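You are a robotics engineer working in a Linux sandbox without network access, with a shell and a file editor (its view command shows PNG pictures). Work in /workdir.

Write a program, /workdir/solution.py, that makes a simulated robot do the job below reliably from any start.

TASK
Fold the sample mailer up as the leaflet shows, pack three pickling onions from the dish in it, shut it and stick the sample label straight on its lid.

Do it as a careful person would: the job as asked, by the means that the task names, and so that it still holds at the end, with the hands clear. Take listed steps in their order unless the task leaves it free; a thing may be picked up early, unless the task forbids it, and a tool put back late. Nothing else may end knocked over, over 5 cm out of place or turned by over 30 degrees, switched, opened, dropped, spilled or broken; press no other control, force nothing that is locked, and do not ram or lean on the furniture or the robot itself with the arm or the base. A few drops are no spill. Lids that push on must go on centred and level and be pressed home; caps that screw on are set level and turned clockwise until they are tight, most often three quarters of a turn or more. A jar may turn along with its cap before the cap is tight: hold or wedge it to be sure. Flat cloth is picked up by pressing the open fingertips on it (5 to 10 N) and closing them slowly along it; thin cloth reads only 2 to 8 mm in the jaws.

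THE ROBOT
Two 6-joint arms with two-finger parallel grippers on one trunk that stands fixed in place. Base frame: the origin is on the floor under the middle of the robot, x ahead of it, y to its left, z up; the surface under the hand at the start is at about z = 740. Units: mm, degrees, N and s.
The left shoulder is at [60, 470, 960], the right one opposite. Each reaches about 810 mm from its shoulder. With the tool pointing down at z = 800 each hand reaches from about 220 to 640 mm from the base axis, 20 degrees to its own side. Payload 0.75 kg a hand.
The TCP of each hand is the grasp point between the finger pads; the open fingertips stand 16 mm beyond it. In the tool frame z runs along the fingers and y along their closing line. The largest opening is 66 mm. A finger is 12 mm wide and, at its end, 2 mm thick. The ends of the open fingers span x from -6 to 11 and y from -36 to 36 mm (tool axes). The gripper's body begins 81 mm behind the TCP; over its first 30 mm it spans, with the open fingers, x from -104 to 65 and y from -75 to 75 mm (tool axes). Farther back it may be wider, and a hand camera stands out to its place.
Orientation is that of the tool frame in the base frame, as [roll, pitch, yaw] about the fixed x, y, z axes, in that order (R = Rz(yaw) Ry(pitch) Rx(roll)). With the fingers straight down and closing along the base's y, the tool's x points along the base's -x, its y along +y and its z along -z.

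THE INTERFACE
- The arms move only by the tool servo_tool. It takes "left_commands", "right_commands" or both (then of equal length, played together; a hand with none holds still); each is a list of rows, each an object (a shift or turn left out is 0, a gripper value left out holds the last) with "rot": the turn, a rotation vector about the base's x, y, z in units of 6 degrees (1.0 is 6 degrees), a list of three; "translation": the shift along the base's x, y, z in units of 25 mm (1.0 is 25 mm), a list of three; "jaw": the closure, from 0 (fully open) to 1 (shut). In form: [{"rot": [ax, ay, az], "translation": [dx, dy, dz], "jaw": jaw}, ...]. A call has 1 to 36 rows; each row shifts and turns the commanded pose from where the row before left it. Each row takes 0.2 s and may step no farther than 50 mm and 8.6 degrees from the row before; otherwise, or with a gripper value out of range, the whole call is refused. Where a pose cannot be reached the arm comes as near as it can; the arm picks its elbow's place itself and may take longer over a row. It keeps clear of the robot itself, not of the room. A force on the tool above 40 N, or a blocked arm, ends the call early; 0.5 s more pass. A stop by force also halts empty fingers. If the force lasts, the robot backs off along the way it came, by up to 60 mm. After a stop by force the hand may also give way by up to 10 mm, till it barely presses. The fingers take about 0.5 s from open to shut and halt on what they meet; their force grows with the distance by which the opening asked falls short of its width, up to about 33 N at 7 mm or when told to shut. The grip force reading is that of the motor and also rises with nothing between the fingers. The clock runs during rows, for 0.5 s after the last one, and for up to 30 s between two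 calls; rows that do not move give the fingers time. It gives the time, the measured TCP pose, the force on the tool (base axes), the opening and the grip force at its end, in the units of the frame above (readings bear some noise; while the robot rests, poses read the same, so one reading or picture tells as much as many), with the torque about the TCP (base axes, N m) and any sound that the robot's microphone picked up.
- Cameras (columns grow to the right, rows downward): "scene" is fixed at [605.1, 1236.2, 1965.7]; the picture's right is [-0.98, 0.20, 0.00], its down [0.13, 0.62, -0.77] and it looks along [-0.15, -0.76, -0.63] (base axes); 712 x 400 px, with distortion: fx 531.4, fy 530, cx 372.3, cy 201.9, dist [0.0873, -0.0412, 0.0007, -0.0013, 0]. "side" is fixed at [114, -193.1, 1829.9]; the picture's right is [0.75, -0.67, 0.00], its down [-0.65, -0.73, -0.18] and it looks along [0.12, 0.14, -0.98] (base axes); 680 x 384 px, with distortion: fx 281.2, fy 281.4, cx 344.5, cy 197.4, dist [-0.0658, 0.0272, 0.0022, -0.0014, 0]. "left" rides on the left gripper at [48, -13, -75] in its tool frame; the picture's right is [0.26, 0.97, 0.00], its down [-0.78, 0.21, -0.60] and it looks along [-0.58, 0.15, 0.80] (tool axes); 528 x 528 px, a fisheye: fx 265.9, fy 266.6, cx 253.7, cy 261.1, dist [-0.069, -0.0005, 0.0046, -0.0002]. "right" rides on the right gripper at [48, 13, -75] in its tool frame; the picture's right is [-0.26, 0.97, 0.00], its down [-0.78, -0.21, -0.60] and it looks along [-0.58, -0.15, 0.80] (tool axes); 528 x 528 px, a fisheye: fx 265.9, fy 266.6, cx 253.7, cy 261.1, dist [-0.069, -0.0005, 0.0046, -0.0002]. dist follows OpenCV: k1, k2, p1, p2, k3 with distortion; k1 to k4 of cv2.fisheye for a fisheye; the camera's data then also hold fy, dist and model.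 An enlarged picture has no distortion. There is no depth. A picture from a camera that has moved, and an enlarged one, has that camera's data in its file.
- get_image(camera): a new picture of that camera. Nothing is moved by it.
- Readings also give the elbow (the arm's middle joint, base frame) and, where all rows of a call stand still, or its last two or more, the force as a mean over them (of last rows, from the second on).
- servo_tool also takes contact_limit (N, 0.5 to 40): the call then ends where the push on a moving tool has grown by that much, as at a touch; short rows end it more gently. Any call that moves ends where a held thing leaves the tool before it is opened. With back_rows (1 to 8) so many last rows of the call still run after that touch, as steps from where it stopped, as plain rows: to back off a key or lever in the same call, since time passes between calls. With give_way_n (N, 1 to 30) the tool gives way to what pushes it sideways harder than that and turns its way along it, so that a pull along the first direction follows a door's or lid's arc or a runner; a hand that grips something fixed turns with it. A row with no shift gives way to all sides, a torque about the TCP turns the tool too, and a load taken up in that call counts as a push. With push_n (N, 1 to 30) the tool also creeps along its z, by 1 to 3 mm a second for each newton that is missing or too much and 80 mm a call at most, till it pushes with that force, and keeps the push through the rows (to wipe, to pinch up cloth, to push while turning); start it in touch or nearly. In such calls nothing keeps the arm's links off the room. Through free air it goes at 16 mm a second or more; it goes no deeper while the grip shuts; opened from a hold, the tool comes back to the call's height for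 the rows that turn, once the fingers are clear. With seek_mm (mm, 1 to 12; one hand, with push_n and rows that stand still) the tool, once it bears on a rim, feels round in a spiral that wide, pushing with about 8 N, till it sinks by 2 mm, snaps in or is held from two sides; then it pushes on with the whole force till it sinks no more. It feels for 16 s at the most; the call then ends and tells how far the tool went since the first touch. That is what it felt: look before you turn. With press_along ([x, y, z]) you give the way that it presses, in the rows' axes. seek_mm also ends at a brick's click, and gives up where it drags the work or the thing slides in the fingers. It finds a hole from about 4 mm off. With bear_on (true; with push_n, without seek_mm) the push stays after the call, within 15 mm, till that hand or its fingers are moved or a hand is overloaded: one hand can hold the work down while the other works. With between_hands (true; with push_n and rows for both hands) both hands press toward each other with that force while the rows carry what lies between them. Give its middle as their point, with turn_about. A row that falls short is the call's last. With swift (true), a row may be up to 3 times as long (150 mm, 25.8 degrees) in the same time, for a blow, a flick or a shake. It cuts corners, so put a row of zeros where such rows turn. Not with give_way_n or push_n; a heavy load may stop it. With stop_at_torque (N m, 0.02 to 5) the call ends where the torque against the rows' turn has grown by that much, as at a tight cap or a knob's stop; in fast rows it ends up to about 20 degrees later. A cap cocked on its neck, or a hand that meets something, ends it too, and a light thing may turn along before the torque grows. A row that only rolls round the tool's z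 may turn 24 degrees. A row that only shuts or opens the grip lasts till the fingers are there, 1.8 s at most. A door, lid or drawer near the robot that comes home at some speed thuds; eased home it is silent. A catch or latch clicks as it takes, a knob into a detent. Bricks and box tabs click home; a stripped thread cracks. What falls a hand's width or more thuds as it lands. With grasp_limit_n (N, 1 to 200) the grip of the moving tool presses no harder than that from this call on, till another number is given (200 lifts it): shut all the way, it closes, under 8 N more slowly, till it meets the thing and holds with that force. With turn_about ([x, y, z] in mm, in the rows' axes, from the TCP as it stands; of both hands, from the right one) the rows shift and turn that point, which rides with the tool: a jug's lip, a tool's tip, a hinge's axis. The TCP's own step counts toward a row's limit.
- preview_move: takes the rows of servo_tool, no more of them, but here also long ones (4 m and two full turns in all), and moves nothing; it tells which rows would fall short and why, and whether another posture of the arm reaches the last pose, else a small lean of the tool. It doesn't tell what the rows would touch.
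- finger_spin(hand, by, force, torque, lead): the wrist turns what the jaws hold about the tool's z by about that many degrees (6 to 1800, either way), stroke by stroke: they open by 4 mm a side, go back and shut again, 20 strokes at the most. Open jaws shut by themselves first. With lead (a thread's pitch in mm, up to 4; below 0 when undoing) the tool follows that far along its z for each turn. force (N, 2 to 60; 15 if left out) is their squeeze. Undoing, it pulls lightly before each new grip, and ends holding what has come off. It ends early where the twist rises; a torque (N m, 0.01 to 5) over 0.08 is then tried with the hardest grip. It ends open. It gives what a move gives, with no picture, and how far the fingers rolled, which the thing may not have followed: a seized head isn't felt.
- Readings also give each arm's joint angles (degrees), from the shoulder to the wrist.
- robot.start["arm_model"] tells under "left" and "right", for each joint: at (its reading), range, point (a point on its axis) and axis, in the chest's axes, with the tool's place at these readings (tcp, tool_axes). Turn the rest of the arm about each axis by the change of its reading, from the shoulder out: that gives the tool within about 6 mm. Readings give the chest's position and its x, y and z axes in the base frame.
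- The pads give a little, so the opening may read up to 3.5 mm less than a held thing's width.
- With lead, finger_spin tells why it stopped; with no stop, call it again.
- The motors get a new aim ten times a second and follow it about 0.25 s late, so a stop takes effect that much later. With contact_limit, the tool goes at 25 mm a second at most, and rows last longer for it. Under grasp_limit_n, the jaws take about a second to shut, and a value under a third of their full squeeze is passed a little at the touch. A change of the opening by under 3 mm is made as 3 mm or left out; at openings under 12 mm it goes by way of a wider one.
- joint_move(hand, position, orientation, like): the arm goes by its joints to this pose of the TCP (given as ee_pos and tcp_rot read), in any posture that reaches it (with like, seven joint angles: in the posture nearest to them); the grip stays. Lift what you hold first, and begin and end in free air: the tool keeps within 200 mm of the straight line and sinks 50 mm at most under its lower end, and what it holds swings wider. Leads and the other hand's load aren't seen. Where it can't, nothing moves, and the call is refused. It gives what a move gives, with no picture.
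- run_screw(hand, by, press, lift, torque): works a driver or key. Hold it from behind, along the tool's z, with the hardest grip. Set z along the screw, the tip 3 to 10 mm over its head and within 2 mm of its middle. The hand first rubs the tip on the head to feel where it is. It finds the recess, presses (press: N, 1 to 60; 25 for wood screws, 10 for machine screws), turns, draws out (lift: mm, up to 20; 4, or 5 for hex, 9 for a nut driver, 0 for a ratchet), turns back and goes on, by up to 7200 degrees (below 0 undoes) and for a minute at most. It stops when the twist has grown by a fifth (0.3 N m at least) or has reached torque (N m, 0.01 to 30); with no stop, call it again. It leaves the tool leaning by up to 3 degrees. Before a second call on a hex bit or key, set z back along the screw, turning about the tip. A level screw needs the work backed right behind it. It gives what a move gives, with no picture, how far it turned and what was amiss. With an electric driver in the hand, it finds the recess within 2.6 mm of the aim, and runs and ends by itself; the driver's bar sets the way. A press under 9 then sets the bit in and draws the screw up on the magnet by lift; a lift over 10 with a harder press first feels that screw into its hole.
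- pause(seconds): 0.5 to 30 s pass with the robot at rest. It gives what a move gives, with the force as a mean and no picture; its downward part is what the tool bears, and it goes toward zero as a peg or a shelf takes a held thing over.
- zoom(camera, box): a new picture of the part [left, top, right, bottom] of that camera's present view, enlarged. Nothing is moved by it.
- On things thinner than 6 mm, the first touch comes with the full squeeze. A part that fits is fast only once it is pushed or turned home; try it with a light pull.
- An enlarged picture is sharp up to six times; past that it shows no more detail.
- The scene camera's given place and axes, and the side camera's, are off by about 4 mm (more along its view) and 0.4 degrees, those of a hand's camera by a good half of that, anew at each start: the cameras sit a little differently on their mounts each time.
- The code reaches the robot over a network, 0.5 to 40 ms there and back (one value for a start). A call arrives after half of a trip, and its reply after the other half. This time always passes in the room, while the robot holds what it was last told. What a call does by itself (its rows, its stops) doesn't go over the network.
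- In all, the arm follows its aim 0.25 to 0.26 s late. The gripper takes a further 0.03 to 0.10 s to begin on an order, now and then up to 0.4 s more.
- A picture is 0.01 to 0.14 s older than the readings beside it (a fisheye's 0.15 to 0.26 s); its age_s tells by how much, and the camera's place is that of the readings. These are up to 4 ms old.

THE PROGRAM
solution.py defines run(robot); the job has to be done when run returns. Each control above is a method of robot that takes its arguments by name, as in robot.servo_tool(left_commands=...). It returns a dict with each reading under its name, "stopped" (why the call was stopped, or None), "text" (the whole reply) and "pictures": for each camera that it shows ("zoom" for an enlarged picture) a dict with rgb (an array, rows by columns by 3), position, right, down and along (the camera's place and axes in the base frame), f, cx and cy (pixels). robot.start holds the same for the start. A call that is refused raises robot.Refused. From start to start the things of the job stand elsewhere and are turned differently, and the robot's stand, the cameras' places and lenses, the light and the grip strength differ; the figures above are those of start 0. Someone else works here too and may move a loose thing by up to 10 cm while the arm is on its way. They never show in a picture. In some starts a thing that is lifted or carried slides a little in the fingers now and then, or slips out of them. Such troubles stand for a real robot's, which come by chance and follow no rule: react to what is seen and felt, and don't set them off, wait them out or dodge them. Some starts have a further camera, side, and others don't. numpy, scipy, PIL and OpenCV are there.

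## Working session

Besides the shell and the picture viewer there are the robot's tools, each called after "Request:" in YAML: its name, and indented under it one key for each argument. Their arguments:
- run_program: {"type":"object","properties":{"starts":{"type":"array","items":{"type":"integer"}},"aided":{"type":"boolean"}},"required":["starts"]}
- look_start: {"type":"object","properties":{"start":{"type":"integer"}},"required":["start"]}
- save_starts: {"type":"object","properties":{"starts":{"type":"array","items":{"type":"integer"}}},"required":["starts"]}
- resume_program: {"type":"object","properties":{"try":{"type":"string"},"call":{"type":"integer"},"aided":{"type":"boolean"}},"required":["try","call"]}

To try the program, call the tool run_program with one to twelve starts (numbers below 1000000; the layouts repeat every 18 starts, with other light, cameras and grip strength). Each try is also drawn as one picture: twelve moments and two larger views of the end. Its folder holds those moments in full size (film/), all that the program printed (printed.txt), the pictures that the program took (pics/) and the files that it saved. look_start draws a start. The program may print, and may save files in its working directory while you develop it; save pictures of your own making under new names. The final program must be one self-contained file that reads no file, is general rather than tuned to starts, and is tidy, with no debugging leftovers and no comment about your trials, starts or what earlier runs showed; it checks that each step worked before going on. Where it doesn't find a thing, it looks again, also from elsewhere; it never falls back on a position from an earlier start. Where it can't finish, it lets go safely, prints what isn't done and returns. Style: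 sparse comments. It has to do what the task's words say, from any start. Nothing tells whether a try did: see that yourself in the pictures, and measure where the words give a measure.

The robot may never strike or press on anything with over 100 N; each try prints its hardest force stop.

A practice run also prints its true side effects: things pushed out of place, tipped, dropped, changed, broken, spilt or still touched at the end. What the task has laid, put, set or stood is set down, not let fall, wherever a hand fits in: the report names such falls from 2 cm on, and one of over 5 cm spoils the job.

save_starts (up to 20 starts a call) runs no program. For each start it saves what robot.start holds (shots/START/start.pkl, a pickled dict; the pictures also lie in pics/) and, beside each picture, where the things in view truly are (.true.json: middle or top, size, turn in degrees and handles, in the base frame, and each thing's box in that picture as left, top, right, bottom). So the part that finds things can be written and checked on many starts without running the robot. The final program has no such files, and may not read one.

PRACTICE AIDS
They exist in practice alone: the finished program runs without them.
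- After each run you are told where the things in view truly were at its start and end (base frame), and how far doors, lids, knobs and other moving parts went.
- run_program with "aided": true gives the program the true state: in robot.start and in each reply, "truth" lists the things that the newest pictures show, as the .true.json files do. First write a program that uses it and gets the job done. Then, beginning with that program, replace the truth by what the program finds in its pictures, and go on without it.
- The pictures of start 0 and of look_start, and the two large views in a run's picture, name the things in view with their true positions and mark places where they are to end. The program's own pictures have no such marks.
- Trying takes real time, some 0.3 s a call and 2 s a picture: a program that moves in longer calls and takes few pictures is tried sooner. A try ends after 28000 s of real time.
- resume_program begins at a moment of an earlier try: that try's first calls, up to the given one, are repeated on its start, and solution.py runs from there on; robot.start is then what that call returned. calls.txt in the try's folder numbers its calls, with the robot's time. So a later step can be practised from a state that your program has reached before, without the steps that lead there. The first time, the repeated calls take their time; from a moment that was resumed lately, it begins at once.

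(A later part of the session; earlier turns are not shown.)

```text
truly, parts that move: sample mailer back wall turns from 90 (shut) to 0 (open) degrees: -0 at the start, -0 to 103.8 on the way, 91 at the end; sample mailer lid turns from 90 (shut) to 0 (open) degrees: -0 at the start, -1.7 to 91.5 on the way, 91.1 at the end; sample mailer right back ear turns from 90 (shut) to 0 (open) degrees: 0 at the start, -66.2 to 162.1 on the way, 89.5 at the end; sample mailer right lid wing turns from 90 (shut) to 0 (open) degrees: 0 at the start, -8 to 172 on the way, 103.1 at the end; sample mailer left back ear turns from 90 (shut) to 0 (open) degrees: 0 at the start, -66.2 to 164 on the way, 89.5 at the end; sample mailer left lid wing turns from 90 (shut) to 0 (open) degrees: 0 at the start, -0.1 to 172 on the way, 91.3 at the end; sample mailer right outer wall turns from 90 (shut) to 0 (open) degrees: -0 at the start, -0.6 to 90.5 on the way, 89.6 at the end; sample mailer tuck flap turns from 90 (shut) to 0 (open) degrees: -0 at the start, -0 to 141 on the way, 88.5 at the end
Not done: sticking on the label (there is no label on the feeder).

start 113: the program ran to its end; ended at 1394 s after 1133 calls; force stops 0; side effects: none; picture: runs/125_start113/film.png
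truly, at the start (base frame, mm): sample mailer middle [247.0, 22.0, 741.0], turned -97.0 degrees; pickling onion middle [288.0, 322.0, 764.0], turned -112.0 degrees; sample mailer inside top [251.0, 21.0, 743.0], turned -97.0 degrees; pickling onion middle [428.0, 264.0, 763.0], turned -112.0 degrees; pickling onion middle [356.0, 289.0, 765.0], turned -112.0 degrees; sample label middle [278.0, -434.0, 815.0], turned -52.0 degrees; dish middle [358.0, 293.0, 749.0], turned -112.0 degrees; sample mailer left inner wall middle [273.0, 222.0, 741.0], turned to 0.0 degrees (shut 90.0, open 0.0); sample mailer left wall top middle [268.0, 187.0, 741.0], turned to 0.0 degrees (shut 90.0, open 0.0); sample mailer left back ear middle [349.0, 129.0, 741.0], turned to 0.0 degrees (shut 90.0, open 0.0); sample mailer right back ear middle [319.0, -109.0, 741.0], turned to 0.0 degrees (shut 90.0, open 0.0); sample mailer right outer wall middle [230.0, -108.0, 741.0], turned to -0.0 degrees (shut 90.0, open 0.0); sample mailer left outer wall middle [264.0, 151.0, 741.0], turned to -0.0 degrees (shut 90.0, open 0.0); sample mailer back wall middle [336.0, 10.0, 741.0], turned to -0.0 degrees (shut 90.0, open 0.0); sample mailer right wall top middle [226.0, -144.0, 741.0], turned to 0.0 degrees (shut 90.0, open 0.0); sample mailer left lid wing middle [436.0, 109.0, 741.0], turned to 0.0 degrees (shut 90.0, open 0.0)
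truly, at the end (base frame, mm): sample mailer middle [391.0, -25.0, 741.0], turned -84.0 degrees; pickling onion middle [401.0, 33.0, 762.0], turned -173.0 degrees; sample mailer inside top [395.0, -24.0, 743.0], turned -84.0 degrees; pickling onion middle [412.0, -75.0, 764.0], turned -173.0 degrees; pickling onion middle [377.0, -28.0, 763.0], turned -174.0 degrees; sample label middle [402.0, -43.0, 806.0], turned -84.0 degrees; sample mailer left wall top middle [381.0, 70.0, 807.0], turned to 90.0 degrees (shut 90.0, open 0.0); sample mailer right wall top middle [402.0, -119.0, 807.0], turned to 89.4 degrees (shut 90.0, open 0.0); sample mailer left outer wall middle [380.0, 73.0, 774.0], turned to 89.6 degrees (shut 90.0, open 0.0); sample mailer right outer wall middle [402.0, -123.0, 774.0], turned to 89.6 degrees (shut 90.0, open 0.0); sample mailer left inner wall middle [381.0, 66.0, 775.0], turned to 89.4 degrees (shut 90.0, open 0.0); sample mailer left lid wing middle [383.0, 60.0, 780.0], turned to 95.0 degrees (shut 90.0, open 0.0); sample mailer right inner wall middle [401.0, -116.0, 775.0], turned to 89.9 degrees (shut 90.0, open 0.0); sample mailer left front ear middle [349.0, 66.0, 773.0], turned to 89.5 degrees (shut 90.0, open 0.0); sample mailer right lid wing middle [401.0, -106.0, 781.0], turned to 103.0 degrees (shut 90.0, open 0.0); dish middle [358.0, 294.0, 749.0], turned -112.0 degrees
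truly, parts that move: sample mailer left inner wall turns from 90 (shut) to 0 (open) degrees: 0 at the start, -0.2 to 108.7 on the way, 89.4 at the end; sample mailer left wall top turns from 90 (shut) to 0 (open) degrees: 0 at the start, -0.8 to 99.5 on the way, 90 at the end; sample mailer left back ear turns from 90 (shut) to 0 (open) degrees: 0 at the start, -41.8 to 160.1 on the way, 89.5 at the end; sample mailer right back ear turns from 90 (shut) to 0 (open) degrees: 0 at the start, -41.8 to 163.8 on the way, 89.5 at the end; sample mailer right outer wall turns from 90 (shut) to 0 (open) degrees: -0 at the start, -2.2 to 90.4 on the way, 89.6 at the end; sample mailer left outer wall turns from 90 (shut) to 0 (open) degrees: -0 at the start, -0.1 to 90.4 on the way, 89.6 at the end; sample mailer back wall turns from 90 (shut) to 0 (open) degrees: -0 at the start, -0 to 103.7 on the way, 91.2 at the end; sample mailer right wall top turns from 90 (shut) to 0 (open) degrees: 0 at the start, 0 to 99.6 on the way, 89.4 at the end

start 117: the program ran to its end; ended at 1707 s after 1415 calls; force stops 2, the hardest at 40 N; side effects: none; picture: runs/125_start117/film.png
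truly, at the start (base frame, mm): sample mailer middle [274.0, -52.0, 741.0], turned -61.0 degrees; pickling onion middle [382.0, 271.0, 765.0], turned -108.0 degrees; sample mailer inside top [277.0, -50.0, 743.0], turned -61.0 degrees; pickling onion middle [312.0, 299.0, 764.0], turned -108.0 degrees; pickling onion middle [456.0, 251.0, 763.0], turned -108.0 degrees; sample label middle [395.0, -406.0, 815.0], turned -113.0 degrees; sample mailer right outer wall middle [337.0, -166.0, 741.0], turned to -0.0 degrees (shut 90.0, open 0.0); sample mailer right wall top middle [355.0, -198.0, 741.0], turned to 0.0 degrees (shut 90.0, open 0.0); sample mailer right back ear middle [409.0, -114.0, 741.0], turned to 0.0 degrees (shut 90.0, open 0.0); sample mailer right front ear middle [255.0, -199.0, 741.0], turned to -0.0 degrees (shut 90.0, open 0.0); sample mailer back wall middle [352.0, -9.0, 741.0], turned to -0.0 degrees (shut 90.0, open 0.0); sample mailer right inner wall middle [372.0, -229.0, 741.0], turned to 0.0 degrees (shut 90.0, open 0.0); sample mailer front wall middle [196.0, -95.0, 741.0], turned to 0.0 degrees (shut 90.0, open 0.0); dish middle [384.0, 275.0, 749.0], turned -108.0 degrees; sample mailer right lid wing middle [482.0, -63.0, 741.0], turned to 0.0 degrees (shut 90.0, open 0.0); sample mailer left lid wing middle [374.0, 131.0, 741.0], turned to 0.0 degrees (shut 90.0, open 0.0)
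truly, at the end (base frame, mm): sample mailer middle [389.0, -30.0, 741.0], turned -84.0 degrees; pickling onion middle [403.0, 21.0, 762.0], turned -174.0 degrees; sample mailer inside top [393.0, -29.0, 743.0], turned -84.0 degrees; pickling onion middle [411.0, -86.0, 764.0], turned -174.0 degrees; pickling onion middle [373.0, -35.0, 763.0], turned -176.0 degrees; sample label middle [392.0, -46.0, 806.0], turned -85.0 degrees; sample mailer left wall top middle [380.0, 65.0, 807.0], turned to 90.1 degrees (shut 90.0, open 0.0); sample mailer right wall top middle [398.0, -124.0, 807.0], turned to 89.7 degrees (shut 90.0, open 0.0); sample mailer left outer wall middle [379.0, 68.0, 774.0], turned to 89.6 degrees (shut 90.0, open 0.0); sample mailer left inner wall middle [380.0, 61.0, 775.0], turned to 89.3 degrees (shut 90.0, open 0.0); sample mailer left lid wing middle [382.0, 55.0, 780.0], turned to 94.1 degrees (shut 90.0, open 0.0); dish middle [383.0, 276.0, 749.0], turned -108.0 degrees; sample mailer right outer wall middle [399.0, -128.0, 774.0], turned to 89.6 degrees (shut 90.0, open 0.0); sample mailer left front ear middle [348.0, 62.0, 773.0], turned to 89.5 degrees (shut 90.0, open 0.0); sample mailer right inner wall middle [398.0, -121.0, 775.0], turned to 89.6 degrees (shut 90.0, open 0.0); sample mailer right lid wing middle [398.0, -112.0, 780.0], turned to 99.3 degrees (shut 90.0, open 0.0)
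truly, parts that move: sample mailer right outer wall turns from 90 (shut) to 0 (open) degrees: -0 at the start, -0.4 to 90.4 on the way, 89.6 at the end; sample mailer right wall top turns from 90 (shut) to 0 (open) degrees: 0 at the start, 0 to 99.7 on the way, 89.7 at the end; sample mailer right back ear turns from 90 (shut) to 0 (open) degrees: 0 at the start, -43.2 to 158.3 on the way, 89.5 at the end; sample mailer right front ear turns from 90 (shut) to 0 (open) degrees: -0 at the start, -51 to 162.7 on the way, 89.5 at the end; sample mailer back wall turns from 90 (shut) to 0 (open) degrees: -0 at the start, -0 to 103.9 on the way, 91.2 at the end; sample mailer right inner wall turns from 90 (shut) to 0 (open) degrees: 0 at the start, -0.1 to 105.9 on the way, 89.6 at the end; sample mailer front wall turns from 90 (shut) to 0 (open) degrees: 0 at the start, 0 to 154.9 on the way, 89.2 at the end; sample mailer right lid wing turns from 90 (shut) to 0 (open) degrees: 0 at the start, -6.3 to 172 on the way, 99.3 at the end

start 118: the program ran to its end; ended at 1333 s after 1057 calls; force stops 0; side effects: none; picture: runs/125_start118/film.png
truly, at the start (base frame, mm): sample mailer middle [266.0, 9.0, 741.0], turned -54.0 degrees; pickling onion middle [441.0, 388.0, 763.0], turned -84.0 degrees; sample mailer inside top [269.0, 11.0, 743.0], turned -54.0 degrees; pickling onion middle [365.0, 375.0, 765.0], turned -84.0 degrees; pickling onion middle [290.0, 372.0, 764.0], turned -84.0 degrees; sample label middle [277.0, -361.0, 815.0], turned -92.0 degrees; dish middle [365.0, 380.0, 749.0], turned -84.0 degrees; sample mailer right outer wall middle [342.0, -98.0, 741.0], turned to -0.0 degrees (shut 90.0, open 0.0); sample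 mailer right back ear middle [407.0, -38.0, 741.0], turned to 0.0 degrees (shut 90.0, open 0.0); sample mailer right wall top middle [363.0, -127.0, 741.0], turned to 0.0 degrees (shut 90.0, open 0.0); sample mailer left lid wing middle [345.0, 202.0, 741.0], turned to 0.0 degrees (shut 90.0, open 0.0); sample mailer back wall middle [338.0, 61.0, 741.0], turned to -0.0 degrees (shut 90.0, open 0.0); sample mailer right inner wall middle [383.0, -156.0, 741.0], turned to 0.0 degrees (shut 90.0, open 0.0); sample mailer right front ear middle [264.0, -140.0, 741.0], turned to -0.0 degrees (shut 90.0, open 0.0); sample mailer right lid wing middle [474.0, 21.0, 741.0], turned to 0.0 degrees (shut 90.0, open 0.0); sample mailer front wall middle [193.0, -43.0, 741.0], turned to 0.0 degrees (shut 90.0, open 0.0)
truly, at the end (base frame, mm): sample mailer middle [513.0, -27.0, 741.0], turned -109.0 degrees; pickling onion middle [541.0, 28.0, 763.0], turned 164.0 degrees; sample mailer inside top [516.0, -28.0, 743.0], turned -109.0 degrees; pickling onion middle [489.0, -91.0, 760.0], turned 158.0 degrees; pickling onion middle [486.0, -15.0, 762.0], turned 164.0 degrees; sample label middle [277.0, -361.0, 815.0], turned -92.0 degrees; sample mailer right wall top middle [482.0, -117.0, 806.0], turned to 93.4 degrees (shut 90.0, open 0.0); sample mailer right lid wing middle [489.0, -106.0, 834.0], turned to 100.7 degrees (shut 90.0, open 0.0); sample mailer right outer wall middle [481.0, -120.0, 774.0], turned to 89.6 degrees (shut 90.0, open 0.0); label feeder middle [315.0, -362.0, 777.0], turned -92.0 degrees; sample mailer right inner wall middle [483.0, -114.0, 774.0], turned to 85.9 degrees (shut 90.0, open 0.0); sample mailer left front ear middle [514.0, 73.0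, 772.0], turned to 89.5 degrees (shut 90.0, open 0.0); sample mailer left lid wing middle [543.0, 53.0, 834.0], turned to 93.8 degrees (shut 90.0, open 0.0); sample mailer left wall top middle [543.0, 63.0, 807.0], turned to 87.9 degrees (shut 90.0, open 0.0); sample mailer left outer wall middle [544.0, 66.0, 774.0], turned to 89.6 degrees (shut 90.0, open 0.0); sample mailer left inner wall middle [542.0, 59.0, 775.0], turned to 91.5 degrees (shut 90.0, open 0.0)
truly, parts that move: sample mailer right outer wall turns from 90 (shut) to 0 (open) degrees: -0 at the start, -0.7 to 90.5 on the way, 89.6 at the end; sample mailer right back ear turns from 90 (shut) to 0 (open) degrees: 0 at the start, -42.4 to 163.1 on the way, 89.5 at the end; sample mailer right wall top turns from 90 (shut) to 0 (open) degrees: 0 at the start, 0 to 99.3 on the way, 93.4 at the end; sample mailer left lid wing turns from 90 (shut) to 0 (open) degrees: 0 at the start, 0 to 172 on the way, 93.8 at the end; sample mailer back wall turns from 90 (shut) to 0 (open) degrees: -0 at the start, -0 to 104 on the way, 89.8 at the end; sample mailer right inner wall turns from 90 (shut) to 0 (open) degrees: 0 at the start, 0 to 106.7 on the way, 85.9 at the end; sample mailer right front ear turns from 90 (shut) to 0 (open) degrees: -0 at the start, -49 to 164.9 on the way, 89.5 at the end; sample mailer right lid wing turns from 90 (shut) to 0 (open) degrees: 0 at the start, -3.1 to 172 on the way, 100.7 at the end
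Not done: shutting the lid, sticking on the label (the mailer has been moved).

start 119: the program ran to its end; ended at 1347 s after 1092 calls; force stops 0; side effects: none; picture: runs/125_start119/film.png
truly, at the start (base frame, mm): sample mailer middle [288.0, 25.0, 741.0], turned -72.0 degrees; pickling onion middle [439.0, 284.0, 763.0], turned -105.0 degrees; sample mailer inside top [292.0, 27.0, 743.0], turned -72.0 degrees; pickling onion middle [293.0, 324.0, 764.0], turned -105.0 degrees; pickling onion middle [364.0, 299.0, 765.0], turned -105.0 degrees; sample label middle [257.0, -368.0, 815.0], turned -108.0 degrees; sample mailer right outer wall middle [329.0, -99.0, 741.0], turned to -0.0 degrees (shut 90.0, open 0.0); sample mailer right front ear middle [242.0, -116.0, 741.0], turned to -0.0 degrees (shut 90.0, open 0.0); sample mailer front wall middle [204.0, -2.0, 741.0], turned to 0.0 degrees (shut 90.0, open 0.0); sample mailer right wall top middle [340.0, -133.0, 741.0], turned to 0.0 degrees (shut 90.0, open 0.0); dish middle [366.0, 304.0, 749.0], turned -105.0 degrees; sample mailer right back ear middle [409.0, -62.0, 741.0], turned to 0.0 degrees (shut 90.0, open 0.0); sample mailer right inner wall middle [351.0, -167.0, 741.0], turned to 0.0 degrees (shut 90.0, open 0.0); sample mailer back wall middle [373.0, 53.0, 741.0], turned to -0.0 degrees (shut 90.0, open 0.0); sample mailer left lid wing middle [421.0, 186.0, 741.0], turned to 0.0 degrees (shut 90.0, open 0.0); sample mailer left back ear middle [334.0, 167.0, 741.0], turned to 0.0 degrees (shut 90.0, open 0.0)
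truly, at the end (base frame, mm): sample mailer middle [445.0, -34.0, 741.0], turned -75.0 degrees; pickling onion middle [442.0, 29.0, 762.0], turned -164.0 degrees; sample mailer inside top [449.0, -33.0, 743.0], turned -75.0 degrees; pickling onion middle [439.0, -87.0, 758.0], turned -83.0 degrees; pickling onion middle [428.0, -40.0, 763.0], turned -164.0 degrees; sample label middle [257.0, -368.0, 815.0], turned -108.0 degrees; sample mailer left lid wing middle [426.0, 50.0, 835.0], turned to 90.5 degrees (shut 90.0, open 0.0); sample mailer left wall top middle [420.0, 58.0, 806.0], turned to 92.3 degrees (shut 90.0, open 0.0); sample mailer right lid wing middle [470.0, -112.0, 835.0], turned to 102.6 degrees (shut 90.0, open 0.0); sample mailer right wall top middle [470.0, -126.0, 806.0], turned to 93.3 degrees (shut 90.0, open 0.0); sample mailer left outer wall middle [419.0, 61.0, 774.0], turned to 89.6 degrees (shut 90.0, open 0.0); sample mailer left inner wall middle [421.0, 54.0, 774.0], turned to 87.1 degrees (shut 90.0, open 0.0); sample mailer right outer wall middle [471.0, -129.0, 774.0], turned to 89.6 degrees (shut 90.0, open 0.0); sample mailer right inner wall middle [469.0, -123.0, 774.0], turned to 86.1 degrees (shut 90.0, open 0.0); dish middle [366.0, 304.0, 749.0], turned -105.0 degrees; label feeder middle [294.0, -380.0, 777.0], turned -108.0 degrees
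truly, parts that move: sample mailer right outer wall turns from 90 (shut) to 0 (open) degrees: -0 at the start, -1.2 to 90.4 on the way, 89.6 at the end; sample mailer right front ear turns from 90 (shut) to 0 (open) degrees: -0 at the start, -52 to 164.2 on the way, 89.5 at the end; sample mailer front wall turns from 90 (shut) to 0 (open) degrees: 0 at the start, 0 to 154.9 on the way, 90.6 at the end; sample mailer right wall top turns from 90 (shut) to 0 (open) degrees: 0 at the start, 0 to 99.6 on the way, 93.3 at the end; sample mailer right back ear turns from 90 (shut) to 0 (open) degrees: 0 at the start, -57.7 to 160.2 on the way, 89.5 at the end; sample mailer right inner wall turns from 90 (shut) to 0 (open) degrees: 0 at the start, -0.1 to 109.6 on the way, 86.1 at the end; sample mailer back wall turns from 90 (shut) to 0 (open) degrees: -0 at the start, -0 to 104.1 on the way, 91.2 at the end; sample mailer left lid wing turns from 90 (shut) to 0 (open) degrees: 0 at the start, -0.1 to 172 on the way, 90.5 at the end
Not done: shutting the lid, sticking on the label (the mailer has been moved).

start 121: the program ran to its end; ended at 1250 s after 1002 calls; force stops 1, the hardest at 40 N; side effects: none; picture: runs/125_start121/film.png
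truly, at the start (base frame, mm): sample mailer middle [324.0, -72.0, 741.0], turned -81.0 degrees; pickling onion middle [346.0, 261.0, 765.0], turned -86.0 degrees; sample mailer inside top [328.0, -72.0, 743.0], turned -81.0 degrees; pickling onion middle [271.0, 261.0, 764.0], turned -86.0 degrees; pickling onion middle [422.0, 270.0, 763.0], turned -86.0 degrees; sample label middle [254.0, -446.0, 815.0], turned -94.0 degrees; sample mailer front wall middle [236.0, -87.0, 741.0], turned to 0.0 degrees (shut 90.0, open 0.0); sample mailer right front ear middle [257.0, -205.0, 741.0], turned to -0.0 degrees (shut 90.0, open 0.0); sample mailer left front ear middle [218.0, 32.0, 741.0], turned to -0.0 degrees (shut 90.0, open 0.0); sample mailer left inner wall middle [291.0, 127.0, 741.0], turned to 0.0 degrees (shut 90.0, open 0.0); sample mailer right outer wall middle [345.0, -202.0, 741.0], turned to -0.0 degrees (shut 90.0, open 0.0); sample mailer back wall middle [412.0, -58.0, 741.0], turned to -0.0 degrees (shut 90.0, open 0.0); dish middle [346.0, 265.0, 749.0], turned -86.0 degrees; sample mailer left outer wall middle [302.0, 57.0, 741.0], turned to -0.0 degrees (shut 90.0, open 0.0); sample mailer left wall top middle [297.0, 92.0, 741.0], turned to 0.0 degrees (shut 90.0, open 0.0); sample mailer right wall top middle [351.0, -237.0, 741.0], turned to 0.0 degrees (shut 90.0, open 0.0)
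truly, at the end (base frame, mm): sample mailer middle [465.0, -37.0, 741.0], turned -83.0 degrees; pickling onion middle [476.0, 26.0, 763.0], turned -171.0 degrees; pickling onion middle [452.0, -92.0, 758.0], turned -89.0 degrees; pickling onion middle [447.0, -40.0, 762.0], turned -173.0 degrees; sample label middle [254.0, -446.0, 815.0], turned -94.0 degrees; sample mailer left lid wing middle [459.0, 49.0, 835.0], turned to 92.3 degrees (shut 90.0, open 0.0); sample mailer left wall top middle [454.0, 58.0, 806.0], turned to 91.8 degrees (shut 90.0, open 0.0); sample mailer right lid wing middle [479.0, -118.0, 835.0], turned to 101.2 degrees (shut 90.0, open 0.0); sample mailer right wall top middle [476.0, -131.0, 806.0], turned to 93.8 degrees (shut 90.0, open 0.0); sample mailer right front ear middle [445.0, -135.0, 772.0], turned to 89.5 degrees (shut 90.0, open 0.0); sample mailer left outer wall middle [454.0, 61.0, 774.0], turned to 89.6 degrees (shut 90.0, open 0.0); sample mailer left inner wall middle [455.0, 54.0, 774.0], turned to 87.6 degrees (shut 90.0, open 0.0); sample mailer right outer wall middle [477.0, -134.0, 774.0], turned to 89.6 degrees (shut 90.0, open 0.0); sample mailer right inner wall middle [476.0, -127.0, 774.0], turned to 85.6 degrees (shut 90.0, open 0.0); dish middle [346.0, 266.0, 749.0], turned -86.0 degrees; sample mailer tuck flap middle [428.0, -41.0, 880.0], turned to 76.8 degrees (shut 90.0, open 0.0)
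truly, parts that move: sample mailer front wall turns from 90 (shut) to 0 (open) degrees: 0 at the start, 0 to 154 on the way, 90.6 at the end; sample mailer right front ear turns from 90 (shut) to 0 (open) degrees: -0 at the start, -47.9 to 163.5 on the way, 89.5 at the end; sample mailer left front ear turns from 90 (shut) to 0 (open) degrees: -0 at the start, -54.5 to 165.9 on the way, 89.5 at the end; sample mailer left inner wall turns from 90 (shut) to 0 (open) degrees: 0 at the start, 0 to 110.5 on the way, 87.6 at the end; sample mailer right outer wall turns from 90 (shut) to 0 (open) degrees: -0 at the start, -0.9 to 90.5 on the way, 89.6 at the end; sample mailer back wall turns from 90 (shut) to 0 (open) degrees: -0 at the start, -0 to 105.5 on the way, 90 at the end; sample mailer left outer wall turns from 90 (shut) to 0 (open) degrees: -0 at the start, -0.1 to 90.4 on the way, 89.6 at the end; sample mailer left wall top turns from 90 (shut) to 0 (open) degrees: 0 at the start, -0.7 to 99.4 on the way, 91.8 at the end
Not done: shutting the lid, sticking on the label (the mailer has been moved).

start 122: the program ran to its end; ended at 1292 s after 1034 calls; force stops 0; side effects: none; picture: runs/125_start122/film.png
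truly, at the start (base frame, mm): sample mailer middle [330.0, 52.0, 741.0], turned -119.0 degrees; pickling onion middle [322.0, 351.0, 765.0], turned -93.0 degrees; sample mailer inside top [333.0, 50.0, 743.0], turned -119.0 degrees; pickling onion middle [247.0, 361.0, 764.0], turned -93.0 degrees; pickling onion middle [399.0, 352.0, 763.0], turned -93.0 degrees; sample label middle [322.0, -322.0, 815.0], turned -87.0 degrees; dish middle [323.0, 356.0, 749.0], turned -93.0 degrees; sample mailer left inner wall middle [427.0, 229.0, 741.0], turned to 0.0 degrees (shut 90.0, open 0.0); sample mailer left front ear middle [311.0, 199.0, 741.0], turned to -0.0 degrees (shut 90.0, open 0.0); sample mailer left wall top middle [410.0, 198.0, 741.0], turned to 0.0 degrees (shut 90.0, open 0.0); sample mailer right outer wall middle [267.0, -63.0, 741.0], turned to -0.0 degrees (shut 90.0, open 0.0); sample mailer right front ear middle [195.0, -11.0, 741.0], turned to -0.0 degrees (shut 90.0, open 0.0); sample mailer front wall middle [252.0, 95.0, 741.0], turned to 0.0 degrees (shut 90.0, open 0.0); sample mailer left outer wall middle [393.0, 167.0, 741.0], turned to -0.0 degrees (shut 90.0, open 0.0); sample mailer right wall top middle [250.0, -94.0, 741.0], turned to 0.0 degrees (shut 90.0, open 0.0); sample mailer right back ear middle [349.0, -95.0, 741.0], turned to 0.0 degrees (shut 90.0, open 0.0)
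truly, at the end (base frame, mm): sample mailer middle [393.0, -29.0, 741.0], turned -82.0 degrees; pickling onion middle [409.0, 28.0, 764.0], turned -178.0 degrees; sample mailer inside top [397.0, -28.0, 743.0], turned -82.0 degrees; pickling onion middle [419.0, -82.0, 762.0], turned -171.0 degrees; pickling onion middle [376.0, -28.0, 763.0], turned 99.0 degrees; sample label middle [386.0, -48.0, 806.0], turned -82.0 degrees; label feeder middle [360.0, -320.0, 777.0], turned -87.0 degrees; sample mailer left wall top middle [379.0, 65.0, 806.0], turned to 92.6 degrees (shut 90.0, open 0.0); sample mailer right wall top middle [406.0, -123.0, 806.0], turned to 93.7 degrees (shut 90.0, open 0.0); sample mailer left outer wall middle [379.0, 69.0, 774.0], turned to 89.6 degrees (shut 90.0, open 0.0); sample mailer right outer wall middle [406.0, -126.0, 774.0], turned to 89.6 degrees (shut 90.0, open 0.0); sample mailer left lid wing middle [382.0, 57.0, 780.0], turned to 91.3 degrees (shut 90.0, open 0.0); sample mailer left inner wall middle [380.0, 62.0, 774.0], turned to 86.8 degrees (shut 90.0, open 0.0); sample mailer right inner wall middle [405.0, -119.0, 774.0], turned to 85.7 degrees (shut 90.0, open 0.0); sample mailer right lid wing middle [405.0, -110.0, 781.0], turned to 101.1 degrees (shut 90.0, open 0.0); sample mailer left front ear middle [348.0, 61.0, 773.0], turned to 89.5 degrees (shut 90.0, open 0.0)
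truly, parts that move: sample mailer left inner wall turns from 90 (shut) to 0 (open) degrees: 0 at the start, -0.1 to 109 on the way, 86.8 at the end; sample mailer left front ear turns from 90 (shut) to 0 (open) degrees: -0 at the start, -54.4 to 160.3 on the way, 89.5 at the end; sample mailer left wall top turns from 90 (shut) to 0 (open) degrees: 0 at the start, -0.7 to 99.5 on the way, 92.6 at the end; sample mailer right outer wall turns from 90 (shut) to 0 (open) degrees: -0 at the start, -1.3 to 90.5 on the way, 89.6 at the end; sample mailer right front ear turns from 90 (shut) to 0 (open) degrees: -0 at the start, -49.6 to 160.8 on the way, 89.5 at the end; sample mailer front wall turns from 90 (shut) to 0 (open) degrees: 0 at the start, 0 to 153.9 on the way, 89.2 at the end; sample mailer left outer wall turns from 90 (shut) to 0 (open) degrees: -0 at the start, -0.1 to 90.4 on the way, 89.6 at the end; sample mailer right wall top turns from 90 (shut) to 0 (open) degrees: 0 at the start, 0 to 98.9 on the way, 93.7 at the end

start 123: the program ran to its end; ended at 1275 s after 1010 calls; force stops 0; side effects: none; picture: runs/125_start123/film.png
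truly, at the start (base frame, mm): sample mailer middle [329.0, 24.0, 741.0], turned -114.0 degrees; pickling onion middle [259.0, 331.0, 764.0], turned -97.0 degrees; sample mailer inside top [332.0, 22.0, 743.0], turned -114.0 degrees; pickling onion middle [333.0, 317.0, 765.0], turned -97.0 degrees; pickling onion middle [409.0, 313.0, 763.0], turned -97.0 degrees; sample label middle [319.0, -429.0, 815.0], turned -53.0 degrees; dish middle [334.0, 322.0, 749.0], turned -97.0 degrees; sample mailer right outer wall middle [275.0, -95.0, 741.0], turned to -0.0 degrees (shut 90.0, open 0.0); sample mailer right wall top middle [260.0, -128.0, 741.0], turned to 0.0 degrees (shut 90.0, open 0.0); sample mailer right front ear middle [199.0, -49.0, 741.0], turned to -0.0 degrees (shut 90.0, open 0.0); sample mailer right back ear middle [359.0, -121.0, 741.0], turned to 0.0 degrees (shut 90.0, open 0.0); sample mailer right inner wall middle [246.0, -160.0, 741.0], turned to 0.0 degrees (shut 90.0, open 0.0); sample mailer left inner wall middle [412.0, 208.0, 741.0], turned to 0.0 degrees (shut 90.0, open 0.0); sample mailer front wall middle [248.0, 61.0, 741.0], turned to 0.0 degrees (shut 90.0, open 0.0); sample mailer back wall middle [410.0, -13.0, 741.0], turned to -0.0 degrees (shut 90.0, open 0.0); sample mailer left wall top middle [397.0, 176.0, 741.0], turned to 0.0 degrees (shut 90.0, open 0.0)
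truly, at the end (base frame, mm): sample mailer middle [534.0, -27.0, 741.0], turned -107.0 degrees; pickling onion middle [560.0, 26.0, 762.0], turned 164.0 degrees; sample mailer inside top [538.0, -28.0, 743.0], turned -107.0 degrees; pickling onion middle [491.0, -73.0, 758.0], turned -105.0 degrees; pickling onion middle [525.0, -18.0, 762.0], turned -26.0 degrees; sample label middle [319.0, -429.0, 815.0], turned -53.0 degrees; sample mailer right lid wing middle [512.0, -107.0, 834.0], turned to 99.6 degrees (shut 90.0, open 0.0); sample mailer right wall top middle [506.0, -118.0, 806.0], turned to 93.7 degrees (shut 90.0, open 0.0); sample mailer right front ear middle [476.0, -109.0, 772.0], turned to 89.5 degrees (shut 90.0, open 0.0); sample mailer right outer wall middle [505.0, -121.0, 774.0], turned to 89.6 degrees (shut 90.0, open 0.0); sample mailer right inner wall middle [507.0, -114.0, 774.0], turned to 85.7 degrees (shut 90.0, open 0.0); sample mailer left front ear middle [532.0, 73.0, 772.0], turned to 89.5 degrees (shut 90.0, open 0.0); label feeder middle [349.0, -406.0, 777.0], turned -53.0 degrees; sample mailer left lid wing middle [563.0, 55.0, 833.0], turned to 91.0 degrees (shut 90.0, open 0.0); sample mailer left wall top middle [562.0, 64.0, 806.0], turned to 92.3 degrees (shut 90.0, open 0.0); dish middle [334.0, 322.0, 749.0], turned -97.0 degrees
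truly, parts that move: sample mailer right outer wall turns from 90 (shut) to 0 (open) degrees: -0 at the start, -1.2 to 90.5 on the way, 89.6 at the end; sample mailer right wall top turns from 90 (shut) to 0 (open) degrees: 0 at the start, 0 to 99.3 on the way, 93.7 at the end; sample mailer right front ear turns from 90 (shut) to 0 (open) degrees: -0 at the start, -42.4 to 160.7 on the way, 89.5 at the end; sample mailer right back ear turns from 90 (shut) to 0 (open) degrees: 0 at the start, -51.2 to 162.5 on the way, 89.5 at the end; sample mailer right inner wall turns from 90 (shut) to 0 (open) degrees: 0 at the start, 0 to 109.4 on the way, 85.7 at the end; sample mailer left inner wall turns from 90 (shut) to 0 (open) degrees: 0 at the start, -1.2 to 109.6 on the way, 87.1 at the end; sample mailer front wall turns from 90 (shut) to 0 (open) degrees: 0 at the start, 0 to 152.2 on the way, 90.5 at the end; sample mailer back wall turns from 90 (shut) to 0 (open) degrees: -0 at the start, -0 to 103.6 on the way, 89.7 at the end
Not done: shutting the lid, sticking on the label (the mailer has been moved).

start 124: the program ran to its end; ended at 1403 s after 1144 calls; force stops 0; side effects: none; picture: runs/125_start124/film.png
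truly, at the start (base frame, mm): sample mailer middle [251.0, -28.0, 741.0], turned -77.0 degrees; pickling onion middle [300.0, 266.0, 763.0], turned 99.0 degrees; sample mailer inside top [255.0, -27.0, 743.0], turned -77.0 degrees; pickling onion middle [374.0, 282.0, 765.0], turned 99.0 degrees; pickling onion middle [450.0, 288.0, 764.0], turned 99.0 degrees; sample label middle [319.0, -439.0, 815.0], turned -66.0 degrees; dish middle [375.0, 277.0, 749.0], turned 99.0 degrees; sample mailer back wall middle [338.0, -7.0, 741.0], turned to -0.0 degrees (shut 90.0, open 0.0); sample mailer right outer wall middle [281.0, -155.0, 741.0], turned to -0.0 degrees (shut 90.0, open 0.0); sample mailer right back ear middle [364.0, -124.0, 741.0], turned to 0.0 degrees (shut 90.0, open 0.0); sample mailer front wall middle [165.0, -49.0, 741.0], turned to 0.0 degrees (shut 90.0, open 0.0); sample mailer left lid wing middle [397.0, 121.0, 741.0], turned to 0.0 degrees (shut 90.0, open 0.0); sample mailer right wall top middle [290.0, -190.0, 741.0], turned to 0.0 degrees (shut 90.0, open 0.0); sample mailer right front ear middle [194.0, -165.0, 741.0], turned to -0.0 degrees (shut 90.0, open 0.0); sample mailer right inner wall middle [298.0, -225.0, 741.0], turned to 0.0 degrees (shut 90.0, open 0.0); sample mailer lid middle [422.0, 13.0, 741.0], turned to -0.0 degrees (shut 90.0, open 0.0)
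truly, at the end (base frame, mm): sample mailer middle [378.0, -35.0, 741.0], turned -90.0 degrees; pickling onion middle [403.0, 16.0, 762.0], turned 1.0 degrees; sample mailer inside top [382.0, -35.0, 743.0], turned -90.0 degrees; pickling onion middle [400.0, -88.0, 764.0], turned 1.0 degrees; pickling onion middle [364.0, -36.0, 763.0], turned 0.0 degrees; sample label middle [358.0, -423.0, 816.0], turned -66.0 degrees; sample mailer left wall top middle [378.0, 60.0, 807.0], turned to 87.7 degrees (shut 90.0, open 0.0); sample mailer right wall top middle [378.0, -130.0, 806.0], turned to 92.1 degrees (shut 90.0, open 0.0); sample mailer left outer wall middle [378.0, 64.0, 774.0], turned to 89.6 degrees (shut 90.0, open 0.0); sample mailer left lid wing middle [379.0, 52.0, 780.0], turned to 91.3 degrees (shut 90.0, open 0.0); sample mailer left inner wall middle [378.0, 57.0, 775.0], turned to 91.6 degrees (shut 90.0, open 0.0); sample mailer right outer wall middle [378.0, -133.0, 774.0], turned to 89.6 degrees (shut 90.0, open 0.0); sample mailer left front ear middle [346.0, 60.0, 773.0], turned to 89.5 degrees (shut 90.0, open 0.0); dish middle [375.0, 277.0, 749.0], turned 99.0 degrees; sample mailer right inner wall middle [378.0, -126.0, 774.0], turned to 87.2 degrees (shut 90.0, open 0.0); sample mailer right lid wing middle [379.0, -116.0, 781.0], turned to 103.1 degrees (shut 90.0, open 0.0)
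truly, parts that move: sample mailer back wall turns from 90 (shut) to 0 (open) degrees: -0 at the start, -0 to 103 on the way, 91.1 at the end; sample mailer right outer wall turns from 90 (shut) to 0 (open) degrees: -0 at the start, -0.2 to 90.4 on the way, 89.6 at the end; sample mailer right back ear turns from 90 (shut) to 0 (open) degrees: 0 at the start, -64 to 162.1 on the way, 89.5 at the end; sample mailer front wall turns from 90 (shut) to 0 (open) degrees: 0 at the start, 0 to 154.6 on the way, 89.3 at the end; sample mailer left lid wing turns from 90 (shut) to 0 (open) degrees: 0 at the start, -0.1 to 172 on the way, 91.3 at the end; sample mailer right wall top turns from 90 (shut) to 0 (open) degrees: 0 at the start, 0 to 99.7 on the way, 92.1 at the end; sample mailer right front ear turns from 90 (shut) to 0 (open) degrees: -0 at the start, -49.8 to 160.6 on the way, 89.5 at the end; sample mailer right inner wall turns from 90 (shut) to 0 (open) degrees: 0 at the start, -0.1 to 108.2 on the way, 87.2 at the end
Not done: sticking on the label (there is no label on the feeder).

start 125: the program ran to its end; ended at 1308 s after 1039 calls; force stops 0; side effects: none; picture: runs/125_start125/film.png
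truly, at the start (base frame, mm): sample mailer middle [231.0, 23.0, 741.0], turned -91.0 degrees; pickling onion middle [349.0, 339.0, 765.0], turned 30.0 degrees; sample mailer inside top [235.0, 23.0, 743.0], turned -91.0 degrees; pickling onion middle [308.0, 403.0, 763.0], turned 30.0 degrees; pickling onion middle [383.0, 271.0, 764.0], turned 30.0 degrees; sample label middle [311.0, -379.0, 815.0], turned -124.0 degrees; dish middle [345.0, 337.0, 749.0], turned 30.0 degrees; sample mailer right back ear middle [315.0, -99.0, 741.0], turned to 0.0 degrees (shut 90.0, open 0.0); sample mailer back wall middle [320.0, 21.0, 741.0], turned to -0.0 degrees (shut 90.0, open 0.0); sample mailer right outer wall middle [228.0, -108.0, 741.0], turned to -0.0 degrees (shut 90.0, open 0.0); sample mailer right wall top middle [227.0, -144.0, 741.0], turned to 0.0 degrees (shut 90.0, open 0.0); sample mailer right lid wing middle [405.0, -92.0, 741.0], turned to 0.0 degrees (shut 90.0, open 0.0); sample mailer lid middle [407.0, 19.0, 741.0], turned to -0.0 degrees (shut 90.0, open 0.0); sample mailer right inner wall middle [226.0, -179.0, 741.0], turned to 0.0 degrees (shut 90.0, open 0.0); sample mailer front wall middle [142.0, 25.0, 741.0], turned to -0.0 degrees (shut 90.0, open 0.0); sample mailer left back ear middle [321.0, 141.0, 741.0], turned to 0.0 degrees (shut 90.0, open 0.0)
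truly, at the end (base frame, mm): sample mailer middle [381.0, -30.0, 741.0], turned -83.0 degrees; pickling onion middle [392.0, 28.0, 763.0], turned -175.0 degrees; sample mailer inside top [385.0, -29.0, 743.0], turned -83.0 degrees; pickling onion middle [408.0, -81.0, 764.0], turned -171.0 degrees; sample label middle [382.0, -46.0, 806.0], turned -83.0 degrees; sample mailer left wall top middle [369.0, 65.0, 806.0], turned to 92.3 degrees (shut 90.0, open 0.0); sample mailer right wall top middle [392.0, -124.0, 806.0], turned to 92.6 degrees (shut 90.0, open 0.0); sample mailer left outer wall middle [369.0, 68.0, 774.0], turned to 89.6 degrees (shut 90.0, open 0.0); sample mailer left lid wing middle [371.0, 56.0, 780.0], turned to 92.7 degrees (shut 90.0, open 0.0); sample mailer left inner wall middle [369.0, 61.0, 774.0], turned to 87.1 degrees (shut 90.0, open 0.0); sample mailer right outer wall middle [393.0, -127.0, 774.0], turned to 89.6 degrees (shut 90.0, open 0.0); sample mailer right front ear middle [361.0, -128.0, 773.0], turned to 89.5 degrees (shut 90.0, open 0.0); sample mailer right inner wall middle [392.0, -120.0, 774.0], turned to 86.7 degrees (shut 90.0, open 0.0); sample mailer left front ear middle [337.0, 61.0, 773.0], turned to 89.5 degrees (shut 90.0, open 0.0); sample mailer right lid wing middle [392.0, -110.0, 781.0], turned to 103.1 degrees (shut 90.0, open 0.0); label feeder middle [343.0, -400.0, 777.0], turned -124.0 degrees
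truly, parts that move: sample mailer right back ear turns from 90 (shut) to 0 (open) degrees: 0 at the start, -44.8 to 157.9 on the way, 89.5 at the end; sample mailer back wall turns from 90 (shut) to 0 (open) degrees: -0 at the start, -0 to 104.3 on the way, 91.2 at the end; sample mailer right outer wall turns from 90 (shut) to 0 (open) degrees: -0 at the start, -0.7 to 90.5 on the way, 89.6 at the end; sample mailer right wall top turns from 90 (shut) to 0 (open) degrees: 0 at the start, 0 to 99.6 on the way, 92.6 at the end; sample mailer right lid wing turns from 90 (shut) to 0 (open) degrees: 0 at the start, -9.5 to 172 on the way, 103.1 at the end; sample mailer lid turns from 90 (shut) to 0 (open) degrees: -0 at the start, -5.4 to 91.5 on the way, 91.2 at the end; sample mailer right inner wall turns from 90 (shut) to 0 (open) degrees: 0 at the start, -0.1 to 105.4 on the way, 86.7 at the end; sample mailer front wall turns from 90 (shut) to 0 (open) degrees: -0 at the start, -0 to 154.5 on the way, 89.2 at the end
```

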